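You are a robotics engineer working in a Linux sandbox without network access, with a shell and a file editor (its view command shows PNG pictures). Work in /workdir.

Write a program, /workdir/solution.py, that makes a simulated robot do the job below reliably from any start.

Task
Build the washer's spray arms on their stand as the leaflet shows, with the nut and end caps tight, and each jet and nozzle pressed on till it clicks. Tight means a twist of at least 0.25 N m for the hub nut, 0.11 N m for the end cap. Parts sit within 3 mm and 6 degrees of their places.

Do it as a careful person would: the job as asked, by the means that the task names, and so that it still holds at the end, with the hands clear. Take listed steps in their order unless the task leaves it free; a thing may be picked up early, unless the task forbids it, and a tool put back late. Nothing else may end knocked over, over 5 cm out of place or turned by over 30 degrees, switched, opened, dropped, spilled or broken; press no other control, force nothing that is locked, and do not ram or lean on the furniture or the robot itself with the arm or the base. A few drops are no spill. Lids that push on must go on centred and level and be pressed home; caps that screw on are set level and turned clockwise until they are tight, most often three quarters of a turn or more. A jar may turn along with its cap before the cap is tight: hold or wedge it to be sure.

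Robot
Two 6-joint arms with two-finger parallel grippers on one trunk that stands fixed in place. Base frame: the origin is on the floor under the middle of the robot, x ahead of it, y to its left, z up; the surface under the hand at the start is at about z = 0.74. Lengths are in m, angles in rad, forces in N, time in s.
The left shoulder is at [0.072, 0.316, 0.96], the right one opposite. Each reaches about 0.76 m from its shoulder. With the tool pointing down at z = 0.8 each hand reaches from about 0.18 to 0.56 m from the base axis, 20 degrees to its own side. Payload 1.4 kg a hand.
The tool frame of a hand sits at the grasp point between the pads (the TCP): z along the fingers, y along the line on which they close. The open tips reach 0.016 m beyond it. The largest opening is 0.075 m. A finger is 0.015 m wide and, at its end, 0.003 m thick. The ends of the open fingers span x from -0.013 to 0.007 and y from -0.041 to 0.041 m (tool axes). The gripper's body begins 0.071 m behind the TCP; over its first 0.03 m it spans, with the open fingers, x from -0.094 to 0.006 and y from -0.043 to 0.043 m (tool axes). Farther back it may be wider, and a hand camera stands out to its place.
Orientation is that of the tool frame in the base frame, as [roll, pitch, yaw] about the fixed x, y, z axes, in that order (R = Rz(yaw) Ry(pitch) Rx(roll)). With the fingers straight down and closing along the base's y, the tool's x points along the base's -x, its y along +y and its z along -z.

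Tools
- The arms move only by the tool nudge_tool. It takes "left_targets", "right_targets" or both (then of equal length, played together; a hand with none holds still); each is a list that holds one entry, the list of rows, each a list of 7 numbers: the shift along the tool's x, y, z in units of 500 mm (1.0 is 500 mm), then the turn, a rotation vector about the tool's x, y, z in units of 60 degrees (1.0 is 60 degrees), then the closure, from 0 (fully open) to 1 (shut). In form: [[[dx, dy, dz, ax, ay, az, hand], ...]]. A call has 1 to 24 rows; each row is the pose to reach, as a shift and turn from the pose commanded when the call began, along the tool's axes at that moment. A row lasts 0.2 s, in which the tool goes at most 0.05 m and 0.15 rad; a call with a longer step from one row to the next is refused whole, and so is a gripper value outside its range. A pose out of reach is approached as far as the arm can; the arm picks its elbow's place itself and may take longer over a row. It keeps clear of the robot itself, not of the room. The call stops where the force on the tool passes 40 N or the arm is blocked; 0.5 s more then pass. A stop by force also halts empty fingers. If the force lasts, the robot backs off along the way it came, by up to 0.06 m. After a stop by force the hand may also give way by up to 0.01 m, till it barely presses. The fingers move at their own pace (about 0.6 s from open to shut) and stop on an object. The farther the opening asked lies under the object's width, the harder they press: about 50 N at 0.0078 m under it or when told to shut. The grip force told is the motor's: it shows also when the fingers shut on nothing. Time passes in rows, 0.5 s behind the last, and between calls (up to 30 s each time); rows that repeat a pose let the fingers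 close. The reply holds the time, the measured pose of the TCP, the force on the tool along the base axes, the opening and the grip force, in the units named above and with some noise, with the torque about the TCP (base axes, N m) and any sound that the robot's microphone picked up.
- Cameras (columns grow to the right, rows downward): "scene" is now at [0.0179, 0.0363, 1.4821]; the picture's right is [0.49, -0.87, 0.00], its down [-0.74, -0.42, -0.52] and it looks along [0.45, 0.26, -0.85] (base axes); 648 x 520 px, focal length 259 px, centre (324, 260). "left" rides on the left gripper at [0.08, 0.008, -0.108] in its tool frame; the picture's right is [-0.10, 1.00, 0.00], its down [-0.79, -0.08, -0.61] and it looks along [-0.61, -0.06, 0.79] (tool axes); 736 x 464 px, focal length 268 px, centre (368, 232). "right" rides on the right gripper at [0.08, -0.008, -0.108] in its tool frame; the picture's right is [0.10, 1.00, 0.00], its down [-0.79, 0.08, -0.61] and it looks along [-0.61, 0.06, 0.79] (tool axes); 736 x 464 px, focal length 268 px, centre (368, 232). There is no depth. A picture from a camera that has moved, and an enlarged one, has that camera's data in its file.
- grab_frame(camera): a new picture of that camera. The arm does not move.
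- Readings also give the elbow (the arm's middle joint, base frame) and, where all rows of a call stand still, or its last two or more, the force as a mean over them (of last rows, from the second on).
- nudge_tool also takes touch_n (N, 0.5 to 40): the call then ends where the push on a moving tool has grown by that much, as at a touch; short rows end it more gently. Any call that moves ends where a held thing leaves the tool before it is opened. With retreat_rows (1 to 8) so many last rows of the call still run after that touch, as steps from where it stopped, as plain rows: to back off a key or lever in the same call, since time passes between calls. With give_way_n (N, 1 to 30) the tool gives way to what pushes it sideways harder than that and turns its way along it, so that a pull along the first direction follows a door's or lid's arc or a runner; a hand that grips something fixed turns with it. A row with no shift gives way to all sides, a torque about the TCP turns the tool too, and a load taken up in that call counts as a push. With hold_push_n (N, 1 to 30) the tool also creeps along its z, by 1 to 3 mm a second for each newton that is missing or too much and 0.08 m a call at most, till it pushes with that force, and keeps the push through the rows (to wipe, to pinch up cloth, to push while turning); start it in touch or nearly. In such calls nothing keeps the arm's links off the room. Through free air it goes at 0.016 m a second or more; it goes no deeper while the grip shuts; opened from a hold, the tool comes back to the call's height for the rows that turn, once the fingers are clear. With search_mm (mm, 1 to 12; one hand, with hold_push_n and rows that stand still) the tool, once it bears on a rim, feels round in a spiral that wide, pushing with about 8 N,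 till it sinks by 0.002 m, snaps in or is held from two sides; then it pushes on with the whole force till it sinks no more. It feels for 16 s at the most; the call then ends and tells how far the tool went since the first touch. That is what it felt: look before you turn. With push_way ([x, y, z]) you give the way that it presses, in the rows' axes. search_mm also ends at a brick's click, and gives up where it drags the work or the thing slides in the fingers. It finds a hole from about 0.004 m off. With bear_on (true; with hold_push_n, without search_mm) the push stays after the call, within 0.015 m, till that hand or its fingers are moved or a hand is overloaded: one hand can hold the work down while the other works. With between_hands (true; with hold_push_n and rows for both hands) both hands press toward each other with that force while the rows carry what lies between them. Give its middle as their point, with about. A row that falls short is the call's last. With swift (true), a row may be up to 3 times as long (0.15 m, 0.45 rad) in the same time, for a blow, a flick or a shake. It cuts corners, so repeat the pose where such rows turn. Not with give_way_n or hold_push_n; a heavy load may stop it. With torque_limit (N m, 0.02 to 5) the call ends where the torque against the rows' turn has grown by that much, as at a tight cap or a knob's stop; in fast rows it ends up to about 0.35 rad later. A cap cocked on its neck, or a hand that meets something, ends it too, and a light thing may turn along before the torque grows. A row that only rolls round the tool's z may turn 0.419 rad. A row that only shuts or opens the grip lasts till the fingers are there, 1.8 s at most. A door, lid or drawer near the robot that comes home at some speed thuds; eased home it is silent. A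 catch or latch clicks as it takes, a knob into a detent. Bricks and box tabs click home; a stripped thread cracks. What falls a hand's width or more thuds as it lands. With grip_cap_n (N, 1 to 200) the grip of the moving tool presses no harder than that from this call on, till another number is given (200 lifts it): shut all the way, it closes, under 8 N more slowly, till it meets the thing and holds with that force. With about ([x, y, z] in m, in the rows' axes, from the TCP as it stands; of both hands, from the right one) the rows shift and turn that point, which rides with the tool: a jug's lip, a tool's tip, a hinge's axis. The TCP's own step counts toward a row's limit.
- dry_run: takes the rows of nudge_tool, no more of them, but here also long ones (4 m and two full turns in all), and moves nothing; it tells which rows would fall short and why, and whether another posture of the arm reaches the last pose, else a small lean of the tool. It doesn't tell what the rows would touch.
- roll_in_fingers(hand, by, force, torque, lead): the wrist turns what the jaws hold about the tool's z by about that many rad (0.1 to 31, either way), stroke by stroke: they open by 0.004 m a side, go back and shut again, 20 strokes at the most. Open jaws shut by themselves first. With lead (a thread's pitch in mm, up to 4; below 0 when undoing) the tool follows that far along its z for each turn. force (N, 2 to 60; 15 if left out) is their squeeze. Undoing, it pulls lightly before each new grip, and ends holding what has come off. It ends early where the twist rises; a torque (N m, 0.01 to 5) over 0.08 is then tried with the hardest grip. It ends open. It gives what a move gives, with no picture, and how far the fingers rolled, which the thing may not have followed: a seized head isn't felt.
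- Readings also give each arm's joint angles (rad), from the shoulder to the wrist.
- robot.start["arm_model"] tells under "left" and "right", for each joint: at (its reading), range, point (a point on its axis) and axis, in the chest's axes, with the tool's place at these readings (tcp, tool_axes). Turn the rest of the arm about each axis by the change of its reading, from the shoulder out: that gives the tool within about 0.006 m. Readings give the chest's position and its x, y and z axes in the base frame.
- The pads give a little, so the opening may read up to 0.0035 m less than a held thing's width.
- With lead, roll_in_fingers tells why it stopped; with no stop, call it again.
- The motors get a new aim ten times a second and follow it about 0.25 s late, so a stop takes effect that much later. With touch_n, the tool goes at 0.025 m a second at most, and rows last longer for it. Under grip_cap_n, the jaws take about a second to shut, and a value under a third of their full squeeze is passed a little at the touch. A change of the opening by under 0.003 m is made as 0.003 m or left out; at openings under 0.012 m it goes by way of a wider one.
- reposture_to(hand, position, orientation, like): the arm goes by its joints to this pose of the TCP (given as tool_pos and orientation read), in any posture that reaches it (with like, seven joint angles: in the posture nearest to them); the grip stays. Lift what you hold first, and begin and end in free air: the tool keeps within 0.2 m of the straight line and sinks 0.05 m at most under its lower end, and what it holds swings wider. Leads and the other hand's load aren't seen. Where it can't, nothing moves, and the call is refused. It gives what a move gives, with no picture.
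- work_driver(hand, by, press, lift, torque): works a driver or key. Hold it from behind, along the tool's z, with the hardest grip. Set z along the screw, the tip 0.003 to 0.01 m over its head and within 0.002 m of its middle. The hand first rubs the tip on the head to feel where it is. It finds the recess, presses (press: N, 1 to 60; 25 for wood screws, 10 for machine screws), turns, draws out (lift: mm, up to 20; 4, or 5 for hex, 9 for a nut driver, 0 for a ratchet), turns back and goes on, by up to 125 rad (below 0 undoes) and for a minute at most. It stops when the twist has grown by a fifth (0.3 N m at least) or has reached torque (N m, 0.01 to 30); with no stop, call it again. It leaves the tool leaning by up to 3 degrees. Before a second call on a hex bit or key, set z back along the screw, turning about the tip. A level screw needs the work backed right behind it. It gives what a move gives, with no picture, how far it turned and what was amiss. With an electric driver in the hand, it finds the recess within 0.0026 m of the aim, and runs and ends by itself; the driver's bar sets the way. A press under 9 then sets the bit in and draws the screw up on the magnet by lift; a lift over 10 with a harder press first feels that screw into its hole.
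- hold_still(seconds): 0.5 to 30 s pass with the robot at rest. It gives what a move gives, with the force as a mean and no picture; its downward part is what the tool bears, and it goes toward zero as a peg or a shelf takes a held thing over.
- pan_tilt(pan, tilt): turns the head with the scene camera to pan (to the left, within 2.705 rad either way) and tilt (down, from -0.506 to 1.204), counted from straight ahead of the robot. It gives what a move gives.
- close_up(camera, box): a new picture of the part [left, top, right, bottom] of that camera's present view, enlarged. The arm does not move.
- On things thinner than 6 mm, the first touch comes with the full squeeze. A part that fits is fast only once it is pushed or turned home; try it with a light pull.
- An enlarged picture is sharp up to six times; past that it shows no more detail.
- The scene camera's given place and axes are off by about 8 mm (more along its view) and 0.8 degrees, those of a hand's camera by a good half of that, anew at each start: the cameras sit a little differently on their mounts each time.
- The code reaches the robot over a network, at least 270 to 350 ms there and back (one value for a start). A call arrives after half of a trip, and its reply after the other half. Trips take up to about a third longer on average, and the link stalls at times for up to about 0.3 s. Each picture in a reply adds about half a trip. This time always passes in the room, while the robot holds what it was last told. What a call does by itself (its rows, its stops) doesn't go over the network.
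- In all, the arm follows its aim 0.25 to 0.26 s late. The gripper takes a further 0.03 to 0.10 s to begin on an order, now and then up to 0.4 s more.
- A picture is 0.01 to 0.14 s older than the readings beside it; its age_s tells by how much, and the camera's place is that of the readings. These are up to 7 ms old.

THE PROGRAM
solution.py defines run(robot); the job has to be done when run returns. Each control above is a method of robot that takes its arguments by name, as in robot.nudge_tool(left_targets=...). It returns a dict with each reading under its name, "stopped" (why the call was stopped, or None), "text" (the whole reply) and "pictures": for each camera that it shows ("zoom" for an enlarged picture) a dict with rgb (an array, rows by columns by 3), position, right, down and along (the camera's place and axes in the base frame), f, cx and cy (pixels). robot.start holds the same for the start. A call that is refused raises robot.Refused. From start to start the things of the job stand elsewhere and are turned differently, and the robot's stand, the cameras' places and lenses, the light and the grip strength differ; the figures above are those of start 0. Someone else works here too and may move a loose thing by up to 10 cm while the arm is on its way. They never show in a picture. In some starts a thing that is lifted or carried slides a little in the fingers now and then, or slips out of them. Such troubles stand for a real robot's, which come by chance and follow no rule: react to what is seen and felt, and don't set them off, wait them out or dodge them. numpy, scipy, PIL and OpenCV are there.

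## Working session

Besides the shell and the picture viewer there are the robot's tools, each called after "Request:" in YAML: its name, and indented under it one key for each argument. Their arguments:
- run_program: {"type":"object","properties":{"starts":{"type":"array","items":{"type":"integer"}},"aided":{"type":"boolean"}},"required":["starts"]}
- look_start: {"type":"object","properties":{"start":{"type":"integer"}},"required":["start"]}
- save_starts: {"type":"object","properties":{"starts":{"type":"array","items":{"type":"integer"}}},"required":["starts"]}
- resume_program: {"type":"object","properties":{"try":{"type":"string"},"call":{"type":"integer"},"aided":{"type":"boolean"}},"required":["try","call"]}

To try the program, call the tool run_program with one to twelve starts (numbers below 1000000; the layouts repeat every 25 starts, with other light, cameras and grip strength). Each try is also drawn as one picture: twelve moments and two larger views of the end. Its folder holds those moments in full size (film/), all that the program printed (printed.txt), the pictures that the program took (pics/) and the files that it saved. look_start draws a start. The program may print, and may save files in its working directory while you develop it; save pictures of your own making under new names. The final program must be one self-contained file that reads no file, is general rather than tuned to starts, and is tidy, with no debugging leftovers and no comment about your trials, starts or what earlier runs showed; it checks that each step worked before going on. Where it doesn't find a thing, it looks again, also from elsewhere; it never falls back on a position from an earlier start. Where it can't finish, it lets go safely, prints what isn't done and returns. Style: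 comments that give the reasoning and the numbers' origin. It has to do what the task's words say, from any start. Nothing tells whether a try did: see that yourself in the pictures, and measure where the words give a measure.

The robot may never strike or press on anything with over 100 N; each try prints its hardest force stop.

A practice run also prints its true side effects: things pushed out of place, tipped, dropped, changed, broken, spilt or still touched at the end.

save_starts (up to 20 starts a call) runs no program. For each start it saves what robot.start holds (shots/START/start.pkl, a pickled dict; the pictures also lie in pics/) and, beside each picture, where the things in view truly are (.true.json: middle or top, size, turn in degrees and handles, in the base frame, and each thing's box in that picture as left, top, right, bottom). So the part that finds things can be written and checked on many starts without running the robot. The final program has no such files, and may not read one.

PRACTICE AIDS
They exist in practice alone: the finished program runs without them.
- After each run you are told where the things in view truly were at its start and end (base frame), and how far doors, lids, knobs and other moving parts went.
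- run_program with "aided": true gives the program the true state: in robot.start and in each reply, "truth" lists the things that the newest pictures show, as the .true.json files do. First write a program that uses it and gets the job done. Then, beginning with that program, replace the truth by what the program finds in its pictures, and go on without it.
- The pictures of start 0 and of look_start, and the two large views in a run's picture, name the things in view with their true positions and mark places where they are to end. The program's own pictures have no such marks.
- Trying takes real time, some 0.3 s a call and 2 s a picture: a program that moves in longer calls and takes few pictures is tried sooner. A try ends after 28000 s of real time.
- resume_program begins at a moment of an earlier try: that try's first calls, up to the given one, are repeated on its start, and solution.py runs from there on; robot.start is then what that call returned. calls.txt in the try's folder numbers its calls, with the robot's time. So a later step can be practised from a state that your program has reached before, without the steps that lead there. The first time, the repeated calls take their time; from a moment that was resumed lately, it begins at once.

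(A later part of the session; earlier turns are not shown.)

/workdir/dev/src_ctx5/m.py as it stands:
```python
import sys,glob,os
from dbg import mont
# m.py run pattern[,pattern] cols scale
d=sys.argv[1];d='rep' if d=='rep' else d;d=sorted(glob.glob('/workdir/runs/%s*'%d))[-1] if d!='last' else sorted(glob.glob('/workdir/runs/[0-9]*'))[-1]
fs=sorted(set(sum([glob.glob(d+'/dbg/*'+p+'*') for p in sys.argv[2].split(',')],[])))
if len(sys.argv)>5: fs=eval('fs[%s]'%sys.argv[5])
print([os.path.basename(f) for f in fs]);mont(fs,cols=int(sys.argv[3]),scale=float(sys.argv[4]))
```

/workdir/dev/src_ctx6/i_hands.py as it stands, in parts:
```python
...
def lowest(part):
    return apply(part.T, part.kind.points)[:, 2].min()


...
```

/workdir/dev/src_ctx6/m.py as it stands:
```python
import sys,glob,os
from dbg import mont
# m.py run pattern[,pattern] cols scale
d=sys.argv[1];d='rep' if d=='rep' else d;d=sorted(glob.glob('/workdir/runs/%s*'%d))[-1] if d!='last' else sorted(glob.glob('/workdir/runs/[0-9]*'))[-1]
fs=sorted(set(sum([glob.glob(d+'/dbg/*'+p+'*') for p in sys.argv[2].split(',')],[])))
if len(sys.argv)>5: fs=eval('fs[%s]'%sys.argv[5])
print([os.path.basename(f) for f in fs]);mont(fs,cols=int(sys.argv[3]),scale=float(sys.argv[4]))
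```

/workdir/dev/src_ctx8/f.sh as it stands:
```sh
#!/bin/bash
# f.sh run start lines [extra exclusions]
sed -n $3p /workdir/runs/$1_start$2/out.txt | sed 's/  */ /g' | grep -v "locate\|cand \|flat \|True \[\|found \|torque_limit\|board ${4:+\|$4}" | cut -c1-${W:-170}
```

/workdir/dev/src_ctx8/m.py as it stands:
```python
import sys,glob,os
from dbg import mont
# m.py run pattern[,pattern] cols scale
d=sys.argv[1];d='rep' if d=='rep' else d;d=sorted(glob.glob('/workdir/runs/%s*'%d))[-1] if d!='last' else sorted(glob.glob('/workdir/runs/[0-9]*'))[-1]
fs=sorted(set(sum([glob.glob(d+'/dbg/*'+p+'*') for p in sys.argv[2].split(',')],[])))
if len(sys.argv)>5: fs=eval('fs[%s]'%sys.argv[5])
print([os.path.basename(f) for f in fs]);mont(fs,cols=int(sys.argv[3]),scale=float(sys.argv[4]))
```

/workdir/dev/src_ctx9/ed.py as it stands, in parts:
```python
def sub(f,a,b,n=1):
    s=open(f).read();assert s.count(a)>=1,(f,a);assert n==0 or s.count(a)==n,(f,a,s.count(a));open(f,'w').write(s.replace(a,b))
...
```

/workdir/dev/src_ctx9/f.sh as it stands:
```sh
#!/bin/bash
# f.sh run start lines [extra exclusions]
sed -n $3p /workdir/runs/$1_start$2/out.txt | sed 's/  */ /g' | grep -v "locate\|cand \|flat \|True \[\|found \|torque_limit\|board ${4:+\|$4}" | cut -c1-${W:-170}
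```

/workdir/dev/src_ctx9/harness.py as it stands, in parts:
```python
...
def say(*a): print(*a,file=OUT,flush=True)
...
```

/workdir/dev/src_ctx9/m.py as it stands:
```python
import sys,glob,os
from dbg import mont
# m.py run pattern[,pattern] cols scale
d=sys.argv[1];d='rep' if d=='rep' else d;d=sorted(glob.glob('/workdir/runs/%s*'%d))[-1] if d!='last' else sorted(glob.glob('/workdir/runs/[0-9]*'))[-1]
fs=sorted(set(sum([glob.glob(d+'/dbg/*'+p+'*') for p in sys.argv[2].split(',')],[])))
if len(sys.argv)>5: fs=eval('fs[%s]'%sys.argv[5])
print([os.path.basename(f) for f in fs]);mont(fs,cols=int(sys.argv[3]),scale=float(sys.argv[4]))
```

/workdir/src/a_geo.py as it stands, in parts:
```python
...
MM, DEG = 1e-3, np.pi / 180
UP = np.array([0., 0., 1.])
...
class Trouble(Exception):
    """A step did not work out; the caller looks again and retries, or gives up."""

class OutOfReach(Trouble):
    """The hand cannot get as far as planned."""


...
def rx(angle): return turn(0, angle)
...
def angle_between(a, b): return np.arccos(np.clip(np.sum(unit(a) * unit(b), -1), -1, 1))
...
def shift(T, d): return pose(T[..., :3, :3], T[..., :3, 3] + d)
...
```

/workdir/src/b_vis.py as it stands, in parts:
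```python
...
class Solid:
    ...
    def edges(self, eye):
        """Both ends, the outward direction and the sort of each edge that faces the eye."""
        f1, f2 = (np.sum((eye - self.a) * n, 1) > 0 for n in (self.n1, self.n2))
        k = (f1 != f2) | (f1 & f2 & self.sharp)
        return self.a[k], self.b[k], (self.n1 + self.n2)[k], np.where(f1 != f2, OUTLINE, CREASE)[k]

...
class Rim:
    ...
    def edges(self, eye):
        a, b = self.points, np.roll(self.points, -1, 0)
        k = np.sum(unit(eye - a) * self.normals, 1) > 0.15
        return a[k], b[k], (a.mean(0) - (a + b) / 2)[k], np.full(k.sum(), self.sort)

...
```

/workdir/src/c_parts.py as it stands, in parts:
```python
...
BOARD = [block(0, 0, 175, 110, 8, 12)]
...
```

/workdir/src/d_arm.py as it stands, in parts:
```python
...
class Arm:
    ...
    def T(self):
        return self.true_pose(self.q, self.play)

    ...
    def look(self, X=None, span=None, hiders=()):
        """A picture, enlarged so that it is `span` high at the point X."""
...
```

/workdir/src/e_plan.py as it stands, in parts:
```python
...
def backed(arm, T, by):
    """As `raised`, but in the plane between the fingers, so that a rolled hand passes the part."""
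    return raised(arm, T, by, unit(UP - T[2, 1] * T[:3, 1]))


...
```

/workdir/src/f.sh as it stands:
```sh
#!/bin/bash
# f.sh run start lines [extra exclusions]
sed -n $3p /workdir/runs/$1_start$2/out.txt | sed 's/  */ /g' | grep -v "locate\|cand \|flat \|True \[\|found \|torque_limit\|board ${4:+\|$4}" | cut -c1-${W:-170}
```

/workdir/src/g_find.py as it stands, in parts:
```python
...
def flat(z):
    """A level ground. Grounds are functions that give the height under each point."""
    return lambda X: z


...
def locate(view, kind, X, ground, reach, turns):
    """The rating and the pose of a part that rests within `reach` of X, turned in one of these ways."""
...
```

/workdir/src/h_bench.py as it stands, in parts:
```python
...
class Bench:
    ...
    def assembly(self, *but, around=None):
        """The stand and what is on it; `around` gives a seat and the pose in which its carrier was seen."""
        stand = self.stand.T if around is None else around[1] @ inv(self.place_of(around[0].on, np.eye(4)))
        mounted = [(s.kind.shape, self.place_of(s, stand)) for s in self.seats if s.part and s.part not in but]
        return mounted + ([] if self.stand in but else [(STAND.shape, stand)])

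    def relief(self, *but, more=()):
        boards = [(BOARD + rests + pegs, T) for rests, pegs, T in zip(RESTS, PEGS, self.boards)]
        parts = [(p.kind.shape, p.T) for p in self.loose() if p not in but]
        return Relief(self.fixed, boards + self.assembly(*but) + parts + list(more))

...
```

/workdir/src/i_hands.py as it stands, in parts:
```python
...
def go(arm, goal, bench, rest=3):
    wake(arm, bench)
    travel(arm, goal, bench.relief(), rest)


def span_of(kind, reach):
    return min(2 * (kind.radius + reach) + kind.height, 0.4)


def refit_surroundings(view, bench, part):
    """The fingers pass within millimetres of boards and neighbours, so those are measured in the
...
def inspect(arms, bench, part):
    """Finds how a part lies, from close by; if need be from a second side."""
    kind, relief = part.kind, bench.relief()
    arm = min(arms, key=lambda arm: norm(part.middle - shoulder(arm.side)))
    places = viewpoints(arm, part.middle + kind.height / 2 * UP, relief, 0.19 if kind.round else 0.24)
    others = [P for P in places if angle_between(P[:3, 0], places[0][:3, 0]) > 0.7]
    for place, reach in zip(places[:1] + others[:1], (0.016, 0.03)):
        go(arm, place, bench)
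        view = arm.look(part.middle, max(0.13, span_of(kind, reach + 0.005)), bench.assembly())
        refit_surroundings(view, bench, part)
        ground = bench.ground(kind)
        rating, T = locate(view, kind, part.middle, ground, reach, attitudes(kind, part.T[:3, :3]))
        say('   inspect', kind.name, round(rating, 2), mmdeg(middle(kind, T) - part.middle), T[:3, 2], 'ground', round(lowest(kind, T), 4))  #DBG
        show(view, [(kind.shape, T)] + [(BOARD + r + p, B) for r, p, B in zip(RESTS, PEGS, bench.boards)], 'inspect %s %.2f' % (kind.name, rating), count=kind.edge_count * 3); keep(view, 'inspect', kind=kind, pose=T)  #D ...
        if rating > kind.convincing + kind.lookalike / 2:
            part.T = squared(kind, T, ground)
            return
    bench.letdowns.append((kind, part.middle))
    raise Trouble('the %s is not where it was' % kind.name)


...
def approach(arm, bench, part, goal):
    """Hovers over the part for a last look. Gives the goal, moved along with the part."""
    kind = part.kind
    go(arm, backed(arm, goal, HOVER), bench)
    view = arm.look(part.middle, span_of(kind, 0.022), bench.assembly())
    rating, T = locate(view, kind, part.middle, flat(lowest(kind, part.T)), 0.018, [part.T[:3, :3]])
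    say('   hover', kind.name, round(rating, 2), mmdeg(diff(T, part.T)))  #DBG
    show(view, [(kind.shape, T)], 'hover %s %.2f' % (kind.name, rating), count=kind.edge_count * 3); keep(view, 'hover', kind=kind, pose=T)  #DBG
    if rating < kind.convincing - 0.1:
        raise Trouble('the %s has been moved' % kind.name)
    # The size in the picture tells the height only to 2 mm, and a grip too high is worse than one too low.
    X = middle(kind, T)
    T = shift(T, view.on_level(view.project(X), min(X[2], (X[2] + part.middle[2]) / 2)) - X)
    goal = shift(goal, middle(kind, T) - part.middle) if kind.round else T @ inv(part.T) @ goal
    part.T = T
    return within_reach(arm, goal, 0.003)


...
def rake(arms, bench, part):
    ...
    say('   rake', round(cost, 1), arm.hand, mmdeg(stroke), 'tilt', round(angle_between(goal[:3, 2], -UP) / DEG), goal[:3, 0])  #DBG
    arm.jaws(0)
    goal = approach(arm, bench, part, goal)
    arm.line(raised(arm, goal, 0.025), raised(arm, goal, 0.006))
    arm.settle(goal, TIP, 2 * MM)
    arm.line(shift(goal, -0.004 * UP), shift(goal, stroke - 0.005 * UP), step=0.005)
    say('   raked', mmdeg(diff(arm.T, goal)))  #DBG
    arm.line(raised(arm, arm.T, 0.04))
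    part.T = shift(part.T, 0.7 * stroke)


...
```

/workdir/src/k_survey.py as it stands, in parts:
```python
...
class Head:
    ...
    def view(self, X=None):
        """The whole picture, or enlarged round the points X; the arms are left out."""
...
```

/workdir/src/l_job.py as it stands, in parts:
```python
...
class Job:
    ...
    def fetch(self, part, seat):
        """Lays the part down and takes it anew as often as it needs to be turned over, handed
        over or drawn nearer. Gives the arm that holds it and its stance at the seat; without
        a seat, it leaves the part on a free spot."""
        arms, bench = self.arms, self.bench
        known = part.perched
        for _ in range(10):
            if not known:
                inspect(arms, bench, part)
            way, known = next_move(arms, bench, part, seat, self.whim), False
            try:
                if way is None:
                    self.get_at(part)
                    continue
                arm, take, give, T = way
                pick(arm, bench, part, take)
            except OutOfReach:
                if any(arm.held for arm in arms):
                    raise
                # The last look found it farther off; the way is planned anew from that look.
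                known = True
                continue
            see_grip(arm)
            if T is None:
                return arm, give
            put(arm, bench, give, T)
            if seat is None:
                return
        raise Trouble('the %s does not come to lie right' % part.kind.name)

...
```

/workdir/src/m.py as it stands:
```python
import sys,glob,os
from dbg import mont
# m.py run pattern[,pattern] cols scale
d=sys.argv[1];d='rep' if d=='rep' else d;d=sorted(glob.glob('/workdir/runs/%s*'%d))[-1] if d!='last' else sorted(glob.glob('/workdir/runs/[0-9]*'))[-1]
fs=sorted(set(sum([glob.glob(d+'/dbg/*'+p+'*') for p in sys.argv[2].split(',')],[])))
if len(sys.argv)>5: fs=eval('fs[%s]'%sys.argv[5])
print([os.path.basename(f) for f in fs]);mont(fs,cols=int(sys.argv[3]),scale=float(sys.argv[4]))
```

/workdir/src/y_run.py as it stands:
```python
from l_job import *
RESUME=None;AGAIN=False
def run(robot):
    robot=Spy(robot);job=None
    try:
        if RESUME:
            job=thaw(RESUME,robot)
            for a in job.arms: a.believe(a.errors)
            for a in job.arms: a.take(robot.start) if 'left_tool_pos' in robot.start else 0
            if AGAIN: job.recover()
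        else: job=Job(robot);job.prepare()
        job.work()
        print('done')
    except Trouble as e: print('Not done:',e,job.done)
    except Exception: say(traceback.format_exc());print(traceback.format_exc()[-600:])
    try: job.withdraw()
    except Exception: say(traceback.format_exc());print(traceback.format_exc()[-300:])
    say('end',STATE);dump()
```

View /workdir/pics/a.png

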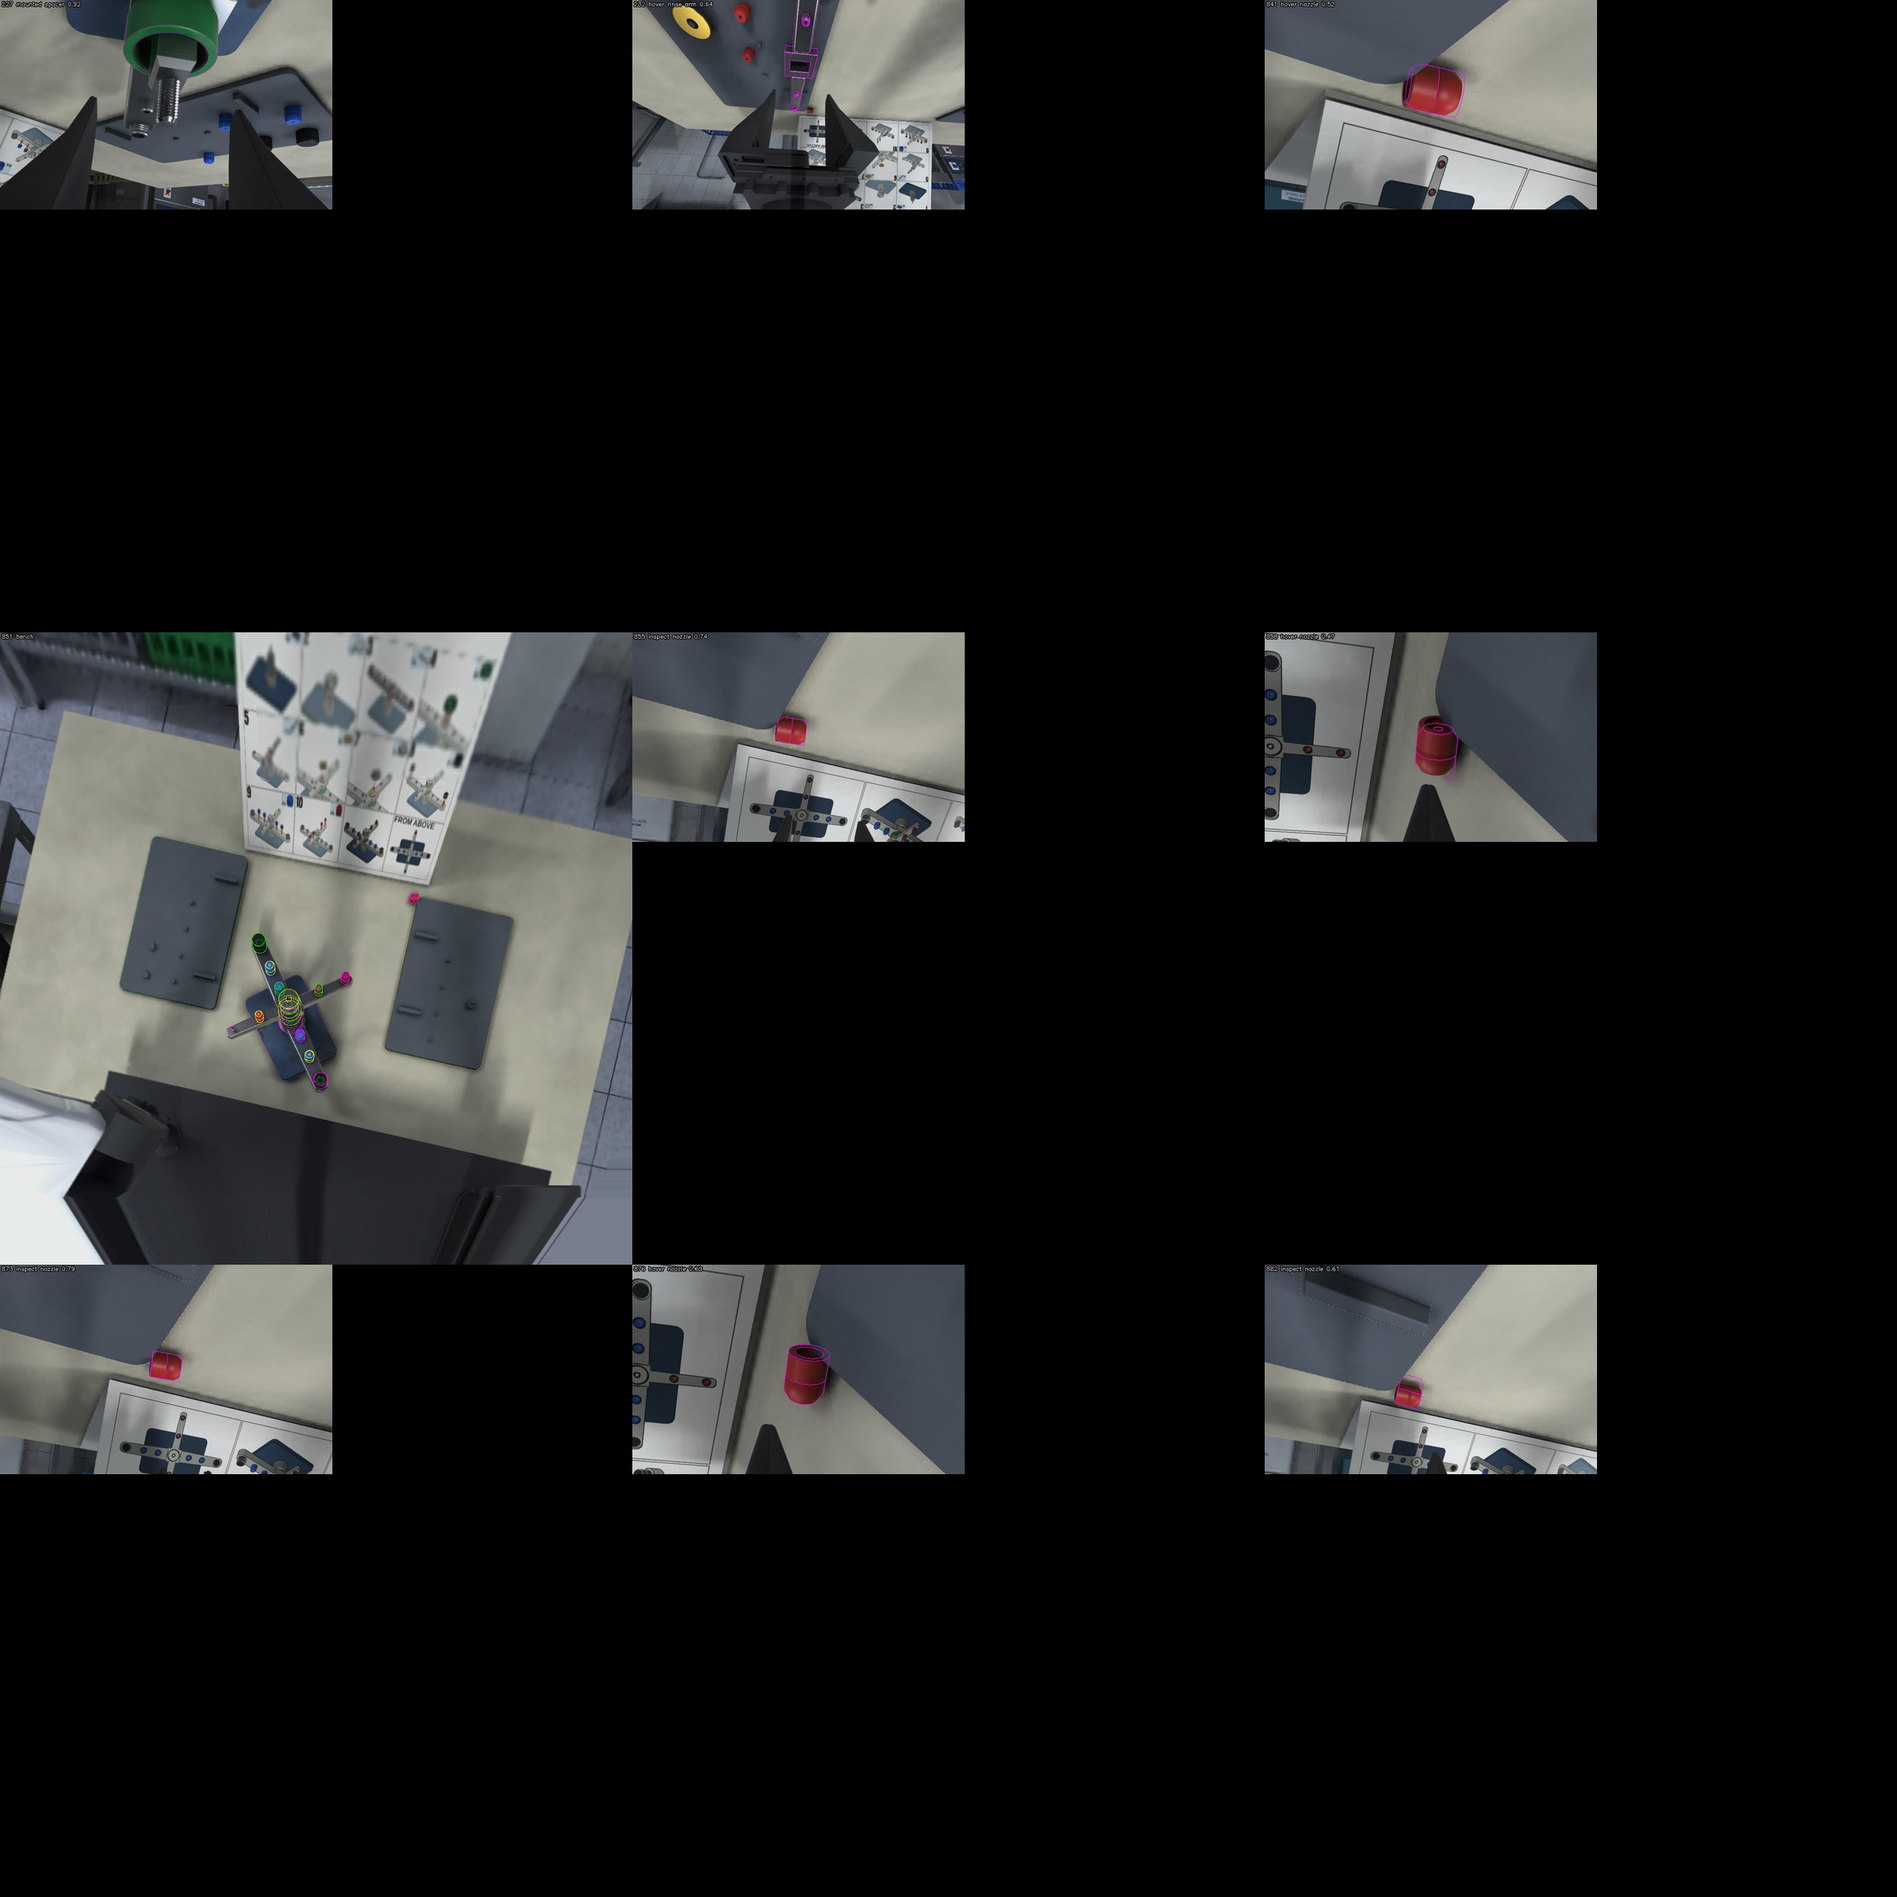

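```bash
cd /workdir/src; sed -n '1,/^def refine/p' b_vis.py
```

```text
from a_geo import *
# ---------------------------------------------------------------- shapes

CREASE, OUTLINE, HOLE = range(3)


class Solid:
    """A convex piece. Its edges show as the outline, and where it folds by more than `crease`."""

    def __init__(self, points, crease=0.5, weight=1.):
        hull = ConvexHull(points)
        self.points, self.weight = points[hull.vertices], weight
        self.planes = np.unique(hull.equations.round(6), axis=0)
        normals = hull.equations[:, :3]
        face, corner = np.divmod(np.arange(3 * len(normals)), 3)
        other = hull.neighbors.ravel()
        fold = angle_between(normals[face], normals[other])
        keep = (face < other) & (fold > 2e-3)
        face, corner = face[keep], corner[keep]
        self.a, self.b = (points[hull.simplices[face, (corner + k) % 3]] for k in (1, 2))
        self.n1, self.n2, self.sharp = normals[face], normals[other[keep]], fold[keep] > crease

    def edges(self, eye):
        """Both ends, the outward direction and the sort of each edge that faces the eye."""
        f1, f2 = (np.sum((eye - self.a) * n, 1) > 0 for n in (self.n1, self.n2))
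        k = (f1 != f2) | (f1 & f2 & self.sharp)
        return self.a[k], self.b[k], (self.n1 + self.n2)[k], np.where(f1 != f2, OUTLINE, CREASE)[k]

    def hides(self, X, eye):
        """Which lines of sight pass through the piece (shrunk by 0.2 mm, to spare its own skin)."""
        near = X @ self.planes[:, :3].T + self.planes[:, 3] + 0.2 * MM
        far = self.planes[:, :3] @ eye + self.planes[:, 3] + 0.2 * MM
        t = near / np.where(np.abs(near - far) < 1e-12, 1e-12, near - far)
        enter = np.where(near > 0, np.where(far > 0, 2, t), 0).max(1)
        leave = np.where((far > 0) & (near <= 0), t, 1).min(1)
        return enter < leave


class Rim:
    """A level loop on a face that looks up (facing 1), down (-1) or outward (0): the rim of a
    hole, or a groove. A blind hole is darker than the face."""

    def __init__(self, points, facing=1, weight=2., blind=True):
        self.points, self.weight, self.sort = points, weight, HOLE if blind else CREASE
        self.normals = facing * UP if facing else unit(points - points.mean(0))

    def edges(self, eye):
        a, b = self.points, np.roll(self.points, -1, 0)
        k = np.sum(unit(eye - a) * self.normals, 1) > 0.15
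        return a[k], b[k], (a.mean(0) - (a + b) / 2)[k], np.full(k.sum(), self.sort)

    def hides(self, X, eye):
        return np.zeros(len(X), bool)


# The builders take millimetres.
def circle(r, z, x=0., n=32):
    a = np.arange(n) * 2 * np.pi / n
    return np.c_[x + r * np.cos(a), r * np.sin(a), np.full(n, z)] * MM


def oblong(a, b, z, r=0.):
    """A rectangle of half sides a and b, its corners rounded by r."""
    t = np.linspace(0, np.pi / 2, 6 if r else 1)
    return np.vstack([np.c_[sx * (a - r) + r * np.cos(t + k * np.pi / 2),
                            sy * (b - r) + r * np.sin(t + k * np.pi / 2), np.full(len(t), z)]
                      for k, (sx, sy) in enumerate(((1, 1), (-1, 1), (-1, -1), (1, -1)))]) * MM


def lathe(*profile, x=0., n=32, **looks):
    return Solid(np.vstack([circle(r, z, x, n) for r, z in profile]), **looks)


def stack(*layers, **looks):
    return Solid(np.vstack(layers), **looks)


# ---------------------------------------------------------------- pictures

def camera_pose(picture):
    axes = np.c_[picture['right'], picture['down'], picture['along']]
    return pose(rotm(rotvec(axes)), picture['position'])


class View:
    """A picture with its camera's pose, and the shapes known to stand in the way."""

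    def __init__(self, image, f, centre, T, hiders=(), valid=None):
        self.image, self.f, self.centre, self.T = image, f, np.asarray(centre), T
        self.hiders, self.size = list(hiders), np.array(image.shape[1::-1])
        self.valid = np.ones(image.shape[:2], np.uint8) if valid is None else valid

    @classmethod
    def of(cls, picture, T, hiders=()):
        image = cv2.GaussianBlur(np.asarray(picture['rgb'], np.float32), (0, 0), 0.7)
        return cls(image, picture['f'], (picture['cx'] - 0.5, picture['cy'] - 0.5), T, hiders)

    @property
    def eye(self):
        return self.T[:3, 3]

    def project(self, X):
        c = apply(inv(self.T), X)
        return c[..., :2] / np.maximum(c[..., 2:], 1e-3) * self.f + self.centre

    def ray(self, uv):
        uv = (np.asarray(uv, float) - self.centre) / self.f
        return np.concatenate([uv, np.ones_like(uv[..., :1])], -1) @ self.T[:3, :3].T

    def on_level(self, uv, z):
        d = self.ray(uv)
        return self.eye + d * (z - self.eye[2]) / d[..., 2:]

    def shows(self, uv):
        inside = np.all((uv > 2) & (uv < self.size - 3), -1)
        u, v = np.moveaxis(np.clip(uv, 0, self.size - 1).astype(int), -1, 0)
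        return inside & (self.valid[v, u] > 0)

    def patch(self, X, half, grain, along=None):
        """What a camera at the same place would show round X, with `grain` metres a pixel: aimed
        at X, or along a given way. Straight down gives a plan, in which sizes are true."""
        along = unit(X - self.eye) if along is None else along
        down = unit(np.cross(along, self.T[:3, 0]))
        R = np.c_[np.cross(down, along), down, along]
        at, n = (X - self.eye) @ R / grain, 2 * int(half / grain) + 1
        lens = lambda f, c: np.array([[f, 0, c[0]], [0, f, c[1]], [0, 0, 1]])
        H = lens(self.f, self.centre) @ self.T[:3, :3].T @ R @ np.linalg.inv(lens(at[2], n // 2 - at))
        depth = max((X - self.eye) @ self.T[:3, 2], 0.05)
        smooth = cv2.GaussianBlur(self.image, (0, 0), 0.55 * self.f * grain / depth)
        flags = cv2.INTER_LINEAR | cv2.WARP_INVERSE_MAP
        image = cv2.warpPerspective(smooth, H, (n, n), flags=flags, borderMode=cv2.BORDER_REPLICATE)
        valid = cv2.erode(cv2.warpPerspective(self.valid, H, (n, n), flags=flags), np.ones((5, 5)))
        view = View(image, at[2], n // 2 - at[:2], pose(R, self.eye), (), valid)
        for shape, T in self.hiders:
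            corners = [view.project(apply(T, piece.points)) for piece in shape]
            pieces = [piece for piece, uv in zip(shape, corners) if uv.max(0).min() > 0 and uv.min(0).max() < n]
            view.hiders += [(pieces, T)] if pieces else []
        return view

    def behind(self, hiders):
        return View(self.image, self.f, self.centre, self.T, hiders, self.valid)


def sample(image, uv):
    m = uv.astype(np.float32).reshape(-1, uv.shape[-2], 2)
    out = cv2.remap(image, m[..., 0], m[..., 1], cv2.INTER_LINEAR, borderMode=cv2.BORDER_REPLICATE)
    return out.reshape(uv.shape[:-1] + image.shape[2:])


def visible_edges(shape, T, view, count):
    """Points spread over the edges that the view should show: on the shape, in the picture,
    the outward normal there, and the sort of edge."""
    eye = apply(inv(T), view.eye)
    edges = [piece.edges(eye) for piece in shape]
    owner = np.repeat(np.arange(len(shape)), [len(e[0]) for e in edges])
    a, b, out, sort = (np.concatenate(column) for column in zip(*edges))
    if not len(a):
        return a, a[:, :2], a[:, :2], sort
    seen = norm(np.cross(b - a, unit(a - eye))) / norm(a - eye)
    length = np.r_[0, np.cumsum(seen * np.array([piece.weight for piece in shape])[owner])]
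    at = (np.arange(count) + 0.5) / count * length[-1]
    k = np.searchsorted(length, at) - 1
    X = a[k] + (b - a)[k] * ((at - length[k]) / np.diff(length)[k])[:, None]
    W = apply(T, X)
    uv = view.project(W)
    along, outward = (view.project(apply(T, X + 1e-4 * unit(d[k]))) - uv for d in (b - a, out))
    normal = unit(along[:, ::-1] * [1, -1])
    normal[np.sum(normal * outward, 1) < 0] *= -1
    ok = view.shows(uv) & ((W - view.eye) @ view.T[:3, 2] > 0.02)
    for i, piece in enumerate(shape):
        test = ok & (owner[k] != i)
        ok[test] = ~piece.hides(X[test], eye)
    for other, place in view.hiders:
        there, from_there = apply(inv(place), W), apply(inv(place), view.eye)
        for piece in other:
            ok[ok] = ~piece.hides(there[ok], from_there)
    return X[ok], uv[ok], normal[ok], sort[k][ok]


def gradient(image):
    return [cv2.Sobel(image, cv2.CV_32F, *d, scale=1 / 8) for d in ((1, 0), (0, 1))]


class Search:
    """Slides a shape's edges over a patch and rates how well their directions agree with the
    picture's, from 0 for chance to 1. Contrast counts only up to a few grey levels a pixel,
    so dim edges weigh as much as highlights. `tint` mixes the colours so that the part is
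    brighter than its ground; then its outline has a known sign, as the rim of a hole has.
    The rating falls if less than the share `least` of the edges is in view."""

    def __init__(self, patch, tint=None, floor=1.5, least=0.125):
        self.patch, self.tinted, self.least = patch, tint is not None, least
        gx, gy = gradient(patch.image)
        power = (gx * gx + gy * gy).mean(2) + floor ** 2
        fields = [((gx * gx - gy * gy).mean(2) / power, 2 * (gx * gy).mean(2) / power)]
        for mix in (tint if self.tinted else (0, 0, 0), (1 / 3,) * 3):
            x, y = gx @ np.float32(mix), gy @ np.float32(mix)
            size = -np.sqrt(x * x + y * y + floor ** 2)
            fields.append((x / size, y / size))
        self.fields = [np.dstack(f) * patch.valid[..., None] for f in fields]

    def map(self, shape, T, reach, count=160):
        """The rating for each shift by up to `reach` pixels."""
        _, uv, normal, sort = visible_edges(shape, T, self.patch, count)
        if not self.tinted:
            sort = np.where(sort == OUTLINE, CREASE, sort)
        doubled = np.c_[normal[:, 0] ** 2 - normal[:, 1] ** 2, 2 * normal.prod(1)]
        weights = np.where(sort[:, None] == CREASE, doubled, normal).astype(np.float32)
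        fields = [np.pad(f, ((reach,) * 2, (reach,) * 2, (0, 0))) for f in self.fields]
        n = 2 * reach + 1
        total = np.zeros((n, n), np.float32)
        for (u, v), w, s in zip(np.rint(uv).astype(int), weights, sort):
            total += fields[s][v:v + n, u:u + n] @ w
        return total / max(len(uv), count * self.least)

    def best(self, shape, T, reach, count=160):
        """The best rating within `reach` metres across the line of sight, and its pose."""
        view = self.patch
        grain = (T[:3, 3] - view.eye) @ view.T[:3, 2] / view.f
        pixels = int(reach / grain)
        rating = self.map(shape, T, pixels, count)
        v, u = np.unravel_index(rating.argmax(), rating.shape)
        return rating.max(), shift(T, view.T[:3, :2] @ [u - pixels, v - pixels] * grain)


def nearest_edges(view, uv, normal, sort, reach, tint):
    """The sharpest edge within `reach` pixels across each point, nearer ones preferred;
    and its strength in grey levels a pixel."""
    step = max(0.5, reach / 16)
    d = np.arange(-reach - 2 * step, reach + 2.01 * step, step)
    line = uv[:, None] + d[:, None] * normal[:, None]
    aside = max(1, step) * normal[:, None, ::-1] * [-1, 1]
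    profile = sum(sample(view.image, line + k * aside) for k in (-1, 0, 1)) / 3
    drop = (profile[:, :-2] - profile[:, 2:]) / 2 / min(step, 1.5)
    slope = norm(drop) / np.sqrt(3)
    slope[sort == HOLE] = np.maximum(drop[sort == HOLE].mean(2), 0)
    if tint is not None:
        slope[sort == OUTLINE] = np.maximum(drop[sort == OUTLINE] @ tint, 0)
    d, mid = d[2:-2], slope[:, 1:-1]
    peak = (mid >= slope[:, :-2]) & (mid > slope[:, 2:])
    k = np.where(peak, np.sqrt(mid) * np.exp(-0.7 * (d / reach) ** 2), 0).argmax(1)
    rows = np.arange(len(k))
    left, top, right = (slope[rows, k + i] for i in range(3))
    fine = np.clip(0.5 * (left - right) / np.minimum(left - 2 * top + right, -1e-6), -0.5, 0.5)
    return uv + (d[k] + step * fine)[:, None] * normal, np.where(peak[rows, k], top, 0)


def refine(views, shape, T, expected, prior, reaches, tint=None, count=300):
```

```bash
cd /workdir/src; cat > /tmp/e.py <<'EOF'
from ed import *
sub('h_bench.py','''    def relief(self, *but, more=()):''','''    def screens(self):
        """What may hide a part's edges. The boards are taken a little low, to spare the parts on them."""
        return self.assembly() + [(BOARD, shift(T, -1.5 * MM * UP)) for T in self.boards]

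    def relief(self, *but, more=()):''')
sub('i_hands.py','''    others = [P for P in places if angle_between(P[:3, 0], places[0][:3, 0]) > 0.7]
    for place, reach in zip(places[:1] + others[:1], (0.016, 0.03)):''','''    others = [P for P in places if angle_between(P[:3, 0], places[0][:3, 0]) > 0.7] or places
    for place, reach in zip(places[:1] + others[:1], (0.016, 0.035)):''')
sub('i_hands.py',"span_of(kind, reach + 0.005)), bench.assembly())\n        refit_surroundings(view, bench, part)\n","span_of(kind, reach + 0.005)), bench.assembly())\n        refit_surroundings(view, bench, part)\n        view.hiders += bench.edges()\n")
sub('i_hands.py',"span_of(kind, 0.022), bench.assembly())","span_of(kind, 0.022), bench.assembly() + bench.edges())")
sub('h_bench.py','''    def screens(self):
        """What may hide a part's edges. The boards are taken a little low, to spare the parts on them."""
        return self.assembly() + [''','''    def edges(self):
        """The boards as they hide what lies behind them; a little low, to spare what lies on them."""
        return [''')
sub('i_hands.py','''    if rating < kind.convincing - 0.1:
        raise Trouble('the %s has been moved' % kind.name)
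''','''    if kind.round and not kind.reversible and rating < kind.convincing + 0.1:
        other = locate(view, kind, part.middle, ground, 0.018, [part.T[:3, :3] @ rx(np.pi)])
        say('   other way round', round(other[0], 2))  #DBG
        if other[0] > max(rating + 0.1, kind.convincing):
            part.T = other[1]
            raise NoWay('the %s lies the other way round' % kind.name)
    if rating < kind.convincing - 0.1:
        raise Trouble('the %s has been moved' % kind.name)
''')
sub('i_hands.py','''    rating, T = locate(view, kind, part.middle, flat(lowest(kind, part.T)), 0.018, [part.T[:3, :3]])''','''    rating, T = locate(view, kind, part.middle, ground, 0.018, [part.T[:3, :3]])''')
sub('i_hands.py','''    kind = part.kind
    go(arm, backed(''','''    kind, ground = part.kind, flat(lowest(part.kind, part.T))
    go(arm, backed(''')
sub('a_geo.py','''class OutOfReach(Trouble):
    """The hand cannot get as far as planned."""''','''class NoWay(Trouble):
    """The planned way cannot be taken, but another may be."""''')
sub('l_job.py',"                # The last look found it farther off; the way is planned anew from that look.","                # The last look found it farther off, or turned; the way is planned anew from that look.")
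sub('i_hands.py',"part.T = shift(part.T, 0.7 * stroke)","part.T = shift(part.T, 0.4 * stroke)       # it slips from under the fingers at some point")
EOF
PYTHONPATH=. python /tmp/e.py; sed -i 's/OutOfReach/NoWay/g' [a-p]_*.py; ./mk.sh y_run.py; python lint.py; ./f.sh 033 5 '575,600'; grep -n "hover\|calibrated\|misses" /workdir/runs/033_start13/out.txt | sed 's/  */ /g' | grep -v "misses \[[^ ]* *[^ ]* *[^ ]* *[^ ]* *[^ ]* *[^ ]*\]" | cut -c1-150 | tail -48
```

```text
twice []
 guide [0.6, 0.66, 0.63, 0.51] [0.59, 0.6, 0.43, 0.78] [-0.2 -1.1 8.2 -0.1 -0.1 0.2] sd [0.1 0.1 0.4 0.4 0.4 0.1]
 dip -9.5 -> [5.1 0.1 0.3] [5.7, -1.8, -1.5]
 settle [-3.1 -0.7 0. -0.7 0.8 0. ] [0. 0. 0. 0. 0.81 3.36]
 settled [ 0.3 0.3 0. -0.3 -0. 0. ] high 6.2
 dip 13.2 -> [-2.2 -0.1 2.1] [-1.7, 0.3, 3.1]
 dip 2.1 -> [-2.9 0.2 -0.1] [-3.5, -0.1, 0.9]
 entered [-2.9 0.2 -0.1] [-3.5, -0.1, 0.9] 0.0173
 bear 5 [423.8 167.1 815.8] [-1.4, -0.8, 7.1] 0.0173
 bear 9 [423.3 167.1 815.2] [-0.5, 0.8, 12.1] 0.0173
 bear 13 [423.1 167.1 814.6] [0.2, 0.6, 17.0] 0.0173
 bear 17 [423. 167.3 814. ] [-1.2, 0.9, 21.6] 0.0173
 bear 21 [422.7 167.6 813.3] [-0.6, 1.3, 24.9] 0.0173
 bear 26 [419.7 168.5 808.5] [-0.4, 1.7, 27.2] 0.0173
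 bear 31 [418.9 168.7 807.5] [-2.5, 0.3, 33.5] 0.0175
 NOT ON 0
 guide [0.62, 0.61, 0.61, 0.56] [0.66, 0.64, 0.59, 0.87] [-2.3 -4.4 0.3 0. 0. -0.1] sd [0.2 0.1 0.3 0.2 0.4 0.1]
 grip jet 0.87 0.9 change [-0.1 0. 0. 0.2 0.4 0. ] middle [ 1.4 0.1 14.2] width 0.0175
 settle [ 3.4 -1.3 0. -0.3 -1.1 0. ] [ 0. 0. 0. 0. -0.45 -4.64]
 settled [ 0.6 0.6 0. 0.1 -0.4 0. ] high 7.1
 guide [0.6] [0.89] [ 0.1 -0.6 0.4 0.2 0. -0.2] sd [0.1 0.1 0.3 0.2 0.3 0.1]
 settle [ 0.5 -0.4 0. 0.4 -0.4 0. ] [ 0. 0. 0. 0. 0. -0.81]
 settled [ 0.3 -0. 0. 0.5 -0.3 0. ] high 7.4
 dip 14.4 -> [-1.1 0.3 4.8] [-5.4, 2.6, 4.3]
 dip 4.8 -> [-0.6 1.2 -1.2] [-3.9, 2.0, 3.6]
 entered [-0.6 1.2 -1.2] [-3.9, 2.0, 3.6] 0.0175
 bear 5 [425.4 162.4 808.1] [3.0, -0.8, 8.3] 0.0175
134: misses [18.9 1.5 1.1 9.3 2.7 4.5 2.9]
137: misses [18.7 2. 0.8 9.7 2.2 4.7 2.7 1.3]
140: misses [17.8 2.3 1.2 11.3 2.3 4.3 4.1 1.8 12.5]
141:calibrated left [-1.1 0.9 0.3 3. 2.6 -1.4] [ 6.7 -2.7 -3.3 0.4 0.1 0. ] [-2. 1.8 -2.6 0.1 -0.1 -0.6] [ 0. 0.02 0.03 -0.13 0.2 0.02 0.14 0.12 0.06 
163: misses [2.5 1.1 0.9 0.5 1.4 1.4 1.3]
166: misses [2.6 0.9 0.9 0.6 1.3 1.6 1.3 1.3]
169: misses [3. 1.1 0.9 0.4 1.7 1.4 1.3 1.6 1.4]
172: misses [3. 1. 0.8 0.4 1.6 1.5 1.4 1.6 1.6 1.2]
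175: misses [3.4 1.3 1.5 1.2 1.2 1.5 1.1 1.2 2. 2.2 3.9]
178: misses [3.5 1.7 1.2 1.2 1.2 1.4 1.2 1.1 2.2 1.4 4.8 1.9]
179:calibrated right [-0.1 1.2 -0. -4.4 2.5 0.4] [-7.2 -0.9 5.2 -0.2 0.4 0.1] [-0. -1. 1.3 0.2 0.1 0.1] [0. 0.04 0.01 0.39 0.2 0.03 0.12 0.03 0.07 0.0
181:=== checkpoint calibrated call 73 t 188
203: hover bearing ring 0.97 [ 0.8 -5. 0.1 0.2 0.2 0.1]
233: hover wash arm 0.61 [ 6. -0.4 -1.9 -0.2 -0.1 -0.2]
396: hover wash arm 0.7 [ 3.5 -2.5 -1.2 0.6 -0. -0.5]
422: hover spacer 0.95 [-1.6 -3.1 -1.5 -0.1 -0.4 0.2]
438: hover spacer 0.97 [-0.1 0. -0.9 -0.4 -0.4 0.1]
467: hover rinse arm 0.64 [ 0.1 -0.7 -2.5 0.3 -0.2 0.1]
502: hover thrust washer 0.96 [-1.8 -2.4 -1.3 -0.5 0.9 0.1]
532: hover hub nut 0.78 [-0.4 -1.5 -1.2 0.2 0.1 -0.1]
598: hover end cap 0.89 [ 6.4 -5.3 -0.4 0.3 -0.2 -0.1]
651: hover end cap 0.87 [-0.3 -1.1 2. -0.1 -0.2 0. ]
696: hover jet 0.93 [ 0.3 0. -0.2 0.3 -0.3 -0.1]
726: hover jet 0.92 [ 5. -5.5 -0. 0.5 -0.4 -0.2]
754: hover jet 0.94 [ 0.7 -1.3 1.2 -0.3 -0.4 0.6]
786: hover jet 0.95 [-0.6 -1.1 0.6 -0.3 -1.1 -0.4]
803: hover jet 0.95 [0.6 1.6 3.4 0. 0.1 1. ]
818: hover jet 0.93 [-0.9 1.7 0.1 0.6 -0.3 -0. ]
847: hover nozzle 0.87 [ 1.2 -1.3 -0.4 0.3 -0.4 0.1]
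876: hover nozzle 0.91 [-0.2 -0.1 0.2 -0.3 -0.4 -0. ]
904: hover nozzle 0.89 [-1.7 -1.4 0.1 -0. -0.4 -0.1]
935: hover nozzle 0.88 [-3. -4.3 -0.8 1.1 0.6 -0.1]
958: hover nozzle 0.79 [-1.3 2. -1.3 0.5 1. -0.2]
981: hover nozzle 0.82 [-0.5 3.3 -0.7 -0.6 -0.4 -0. ]
996: hover nozzle 0.91 [-0.3 0.3 -0.1 0.2 -0.3 0.2]
1011: hover nozzle 0.88 [-0. -1.2 0.4 -0.5 -0.4 -0.1]
```

```bash
cd /workdir/src; ./f.sh 033 5 '560,575'; ./f.sh 033 13 '105,141' | cut -c1-110; for s in 4 5 6; do grep -B1 "^calibrated" /workdir/runs/033_start$s/out.txt | grep misses| sed 's/  */ /g'; done
```

```text
 hover jet 0.92 [ 0.1 2.1 1.2 0.3 -0.7 0.1]
 settle [ 3.7 0.5 0. 0.2 -0.9 0. ] [ 0. 0. -0.77 0. 0. -0.55]
 settled [-1. -0.4 0. 0.1 -0.4 0. ] high 10.6
 dip 10.6 -> [1.8 0.6 0.7] [-2.6, -0.9, 2.0]
 shut 0.0173 58.4 [ 2. 0.6 0.8 -0.1 0.2 -0. ]
 grip jet 0.58 0.72 change [ 0.4 -0. 0.8 -0. 0.2 -0. ] middle [ 2.1 -0. 12.9] width 0.0173
 guide [0.65] [0.86] [ 1.1 -0.4 0.2 0.2 0.1 0.3] sd [0.2 0.1 0.3 0.2 0.4 0.1]
 grip jet 0.79 0.88 change [-0.5 -0. 1.3 0.2 0.5 -0.1] middle [ 1.6 0. 14.2] width 0.0173
 settle [ 3.3 -0.9 0. -0.5 -1.1 0. ] [ 0. 0. 0. 0. -0.53 -4.34]
 settled [-0.1 -0.1 0. -0.5 -0.3 0. ] high 6.9
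 guide [0.58, 0.62, 0.59, 0.49, 0.49, 0.43, 0.34, 0.34] [0.55, 0.53, 0.51, 0.69, 0.75, 0.63, 0.47, 0.36] [ 2.1 4.9 2.5 -0. -0.4 -0.3] sd [0.2 0.2 0.4 0.3 0.4 0.1]
 settle [ 1.2 5.2 0. -0.4 -0.4 0. ] [0.73 0. 0. 0. 0. 0.87]
 settle [ 0.9 1.2 0. -0.6 -0.6 0. ] [ 0. 0. 0. 0. -0.47 -0.61]
 settle [ 0.4 1.2 0. -0.6 -0.5 0. ] [ 0. 0. 0. 0. -0.37 0. ]
 settled [-0. -0.4 0. -1.1 -0.3 0. ] high 4.9
 guide [0.6, 0.66, 0.63, 0.51] [0.59, 0.6, 0.43, 0.78] [-0.2 -1.1 8.2 -0.1 -0.1 0.2] sd [0.1 0.1 0.4 0.4 0.4 0.1]
 posture [-47. 23. 92. 33. -5. -1.]
 stand [ 24. -20.4 21.5 1.3 -3.1 0.3] 0.71
 misses [0.3]
 posture [-38. -12. 140. 7. 0. -29.]
 stand [-0.4 -1.9 5.2 0.8 -0.3 -0.4] 0.64
 posture [-52. -10. 141. 3. -11. 40.]
 stand [-9.2 2. 9.4 -1.7 -1.2 -0.8] 0.93
 misses [5.7 4. ]
 posture [-63. 26. 97. 21. -24. 65.]
 stand [ 1.8 -3. 8.3 -0.5 0.2 -0.2] 0.98
 misses [9.1 3.6 0.9]
 posture [-39. 12. 122. -2. 15. 103.]
 stand [ 0.7 -10.3 -0.2 -0.8 -1.8 0.2] 0.6
 posture [-48. 43. 56. 65. -3. 92.]
 stand [-2.5 -4.6 -5.6 -1.5 -0.5 -0.2] 0.61
 posture [-27. 32. 87. 22. 28. -75.]
 stand [-3.4 -2.1 -2.6 0.5 -0.9 0.3] 0.74
 misses [13.4 2. 0.6 0.8]
 posture [ -50. 38. 55. 71. -6. -103.]
 stand [-7. 2.3 -2. -1.3 -0. -0.1] 0.93
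 misses [16.2 3.7 1. 3.7 3.5]
 posture [ -50. 2. 130. 2. -12. -101.]
 stand [-1.1 4. -0. -0.2 -0.7 0.2] 0.91
 misses [16.6 2.3 0.7 7.1 3.9 3.6]
 posture [-49. 56. 33. 57. -5. 1.]
 stand [-2.5 3.5 -2.4 -0.3 0.2 -0.3] 0.94
 misses [18.9 1.5 1.1 9.3 2.7 4.5 2.9]
 posture [ -55. 48. 37. 82. -5. -107.]
 stand [-1. -2.6 1.4 -0.2 0. -0.1] 0.94
 misses [18.7 2. 0.8 9.7 2.2 4.7 2.7 1.3]
 posture [-42. 53. 35. 82. -0. 109.]
 stand [ 1.1 -7.8 -3.8 0.4 -1.6 0.3] 0.66
 misses [17.8 2.3 1.2 11.3 2.3 4.3 4.1 1.8 12.5]
calibrated left [-1.1 0.9 0.3 3. 2.6 -1.4] [ 6.7 -2.7 -3.3 0.4 0.1 0. ] [-2. 1.8 -2.6 0.1 -0.1 -0.6] [ 0. 0.02
 misses [ 1.3 1.2 2.6 0.5 1.4 2.7 1.3 0.9 2.4 11.6]
 misses [8.2 1. 3.5 2.3 0.8 1.8 0.6 3.1 4.8 1.2]
 misses [4.5 1.7 0.9 2.6 4.7 1.2 0.9 1.6 1. 1.8 2.6 2.8]
 misses [3.9 1.3 0.7 0.6 0.9 0.6 1.4 0.7 0.9 0.9 2.2 1.4]
 misses [1.2 2.2 1. 1.1 1.4 1.2 1.3 1.2 1.5 1.5]
 misses [7.1 1.7 1.5 1.4 1.4 1.3 2.4 0.9 1.7 2. 1.7 1.3]
```

```bash
cd /workdir/src; cat replay.py r3.py; ls /workdir/runs/033_start5/dbg | grep -B6 -A6 noton | tr '\n' ' '; ls /workdir/runs/033_start5/pics | head -5;  ls /workdir/runs/033_start5/ck | tr '\n' ' '
```

```text
"""Offline replay of a recorded try: S,robot,job=load('017',ck) ; the solution's calls get the recorded replies."""
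import sys,os,glob,json,pickle,importlib.util,numpy as np
from PIL import Image
class End(BaseException): pass
class Replay:
    class Refused(Exception): pass
    def __init__(s,d,S):
        s.S=S;L=pickle.load(open(d+'/log.pkl','rb'));s.log={l[0]:l for l in L}
        pics=sorted([f for f in glob.glob(d+'/pics/*.png') if not os.path.basename(f).startswith('000')],key=lambda f:int(os.path.basename(f).split('_')[0]))
        ns=[l[0] for l in L if l[1] in('close_up','grab_frame')];s.pics=dict(zip(ns,pics[len(pics)-len(ns):]))
        s.start=pickle.load(open(d+'/start.pkl','rb')) if os.path.exists(d+'/start.pkl') else {}
    def __getattr__(s,name):
        def f(**kw):
            n=s.S.STATE['n']
            if n not in s.log or s.log[n][1]!=name: raise End('call %d %s differs'%(n,name))
            r=dict(s.log[n][3]);r.setdefault('text','')
            if n in s.pics:
                p=json.load(open(s.pics[n][:-3]+'json'));p['rgb']=np.array(Image.open(s.pics[n]).convert('RGB'))
                r['pictures']={'zoom' if name=='close_up' else kw['camera']:p}
            return r
        return f
def load(run,ck=None,out='/workdir/runs/rep'):
    d=sorted(glob.glob('/workdir/runs/%s*'%run))[-1]
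    os.system('rm -rf %s; mkdir -p %s'%(out,out));os.chdir(out)
    spec=importlib.util.spec_from_file_location('S','/workdir/solution.py');S=importlib.util.module_from_spec(spec);sys.modules['S']=S;spec.loader.exec_module(S)
    S.OUT=sys.stdout
    robot=S.Spy(Replay(d,S))
    return S,robot,(S.thaw(d+'/ck/%04d.pkl'%ck,robot) if ck is not None else None)
from replay import *
S,robot,job=load('030_start13',694)
import pickle
b=job.bench;arm=job.arms[0] if not job.arms[0].parked else job.arms[1]
S2,_,j2=None,None,S.thaw('/workdir/runs/030_start13/ck/0711.pkl',robot)
arm=[a for a in j2.arms if a.held][0];b=j2.bench;S.STATE['n']=709
S.see_seat(arm,b,b.seats[7])
0602_206_seat_0.86.jpg 0603_208_grip_jet_0.79.jpg 0607_210_seat_0.75.jpg 0607_212_seat_0.75.jpg 0612_214_seat_0.78.jpg 0612_216_seat_0.78.jpg 0625_218_noton.jpg 0629_219_seat_0.87.jpg 0629_221_seat_0.87.jpg 0630_223_grip_jet_0.87.jpg 0634_225_seat_0.89.jpg 0634_227_seat_0.89.jpg 0646_229_inspect_jet_0.89.jpg 000_left.json
000_left.png
000_right.json
000_right.png
000_scene.json
0073.pkl 0110.pkl 0139.pkl 0166.pkl 0198.pkl 0232.pkl 0266.pkl 0387.pkl 0476.pkl 0557.pkl 0588.pkl 0644.pkl 0675.pkl 0722.pkl 0756.pkl 0796.pkl 0832.pkl 0864.pkl 
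```

```bash
cd /workdir/src; python m.py 033_start5 0602_,0607_,0612_ 2 0.8
```

```text
['0602_204_seat_0.86.jpg', '0602_206_seat_0.86.jpg', '0607_210_seat_0.75.jpg', '0607_212_seat_0.75.jpg', '0612_214_seat_0.78.jpg', '0612_216_seat_0.78.jpg']
```

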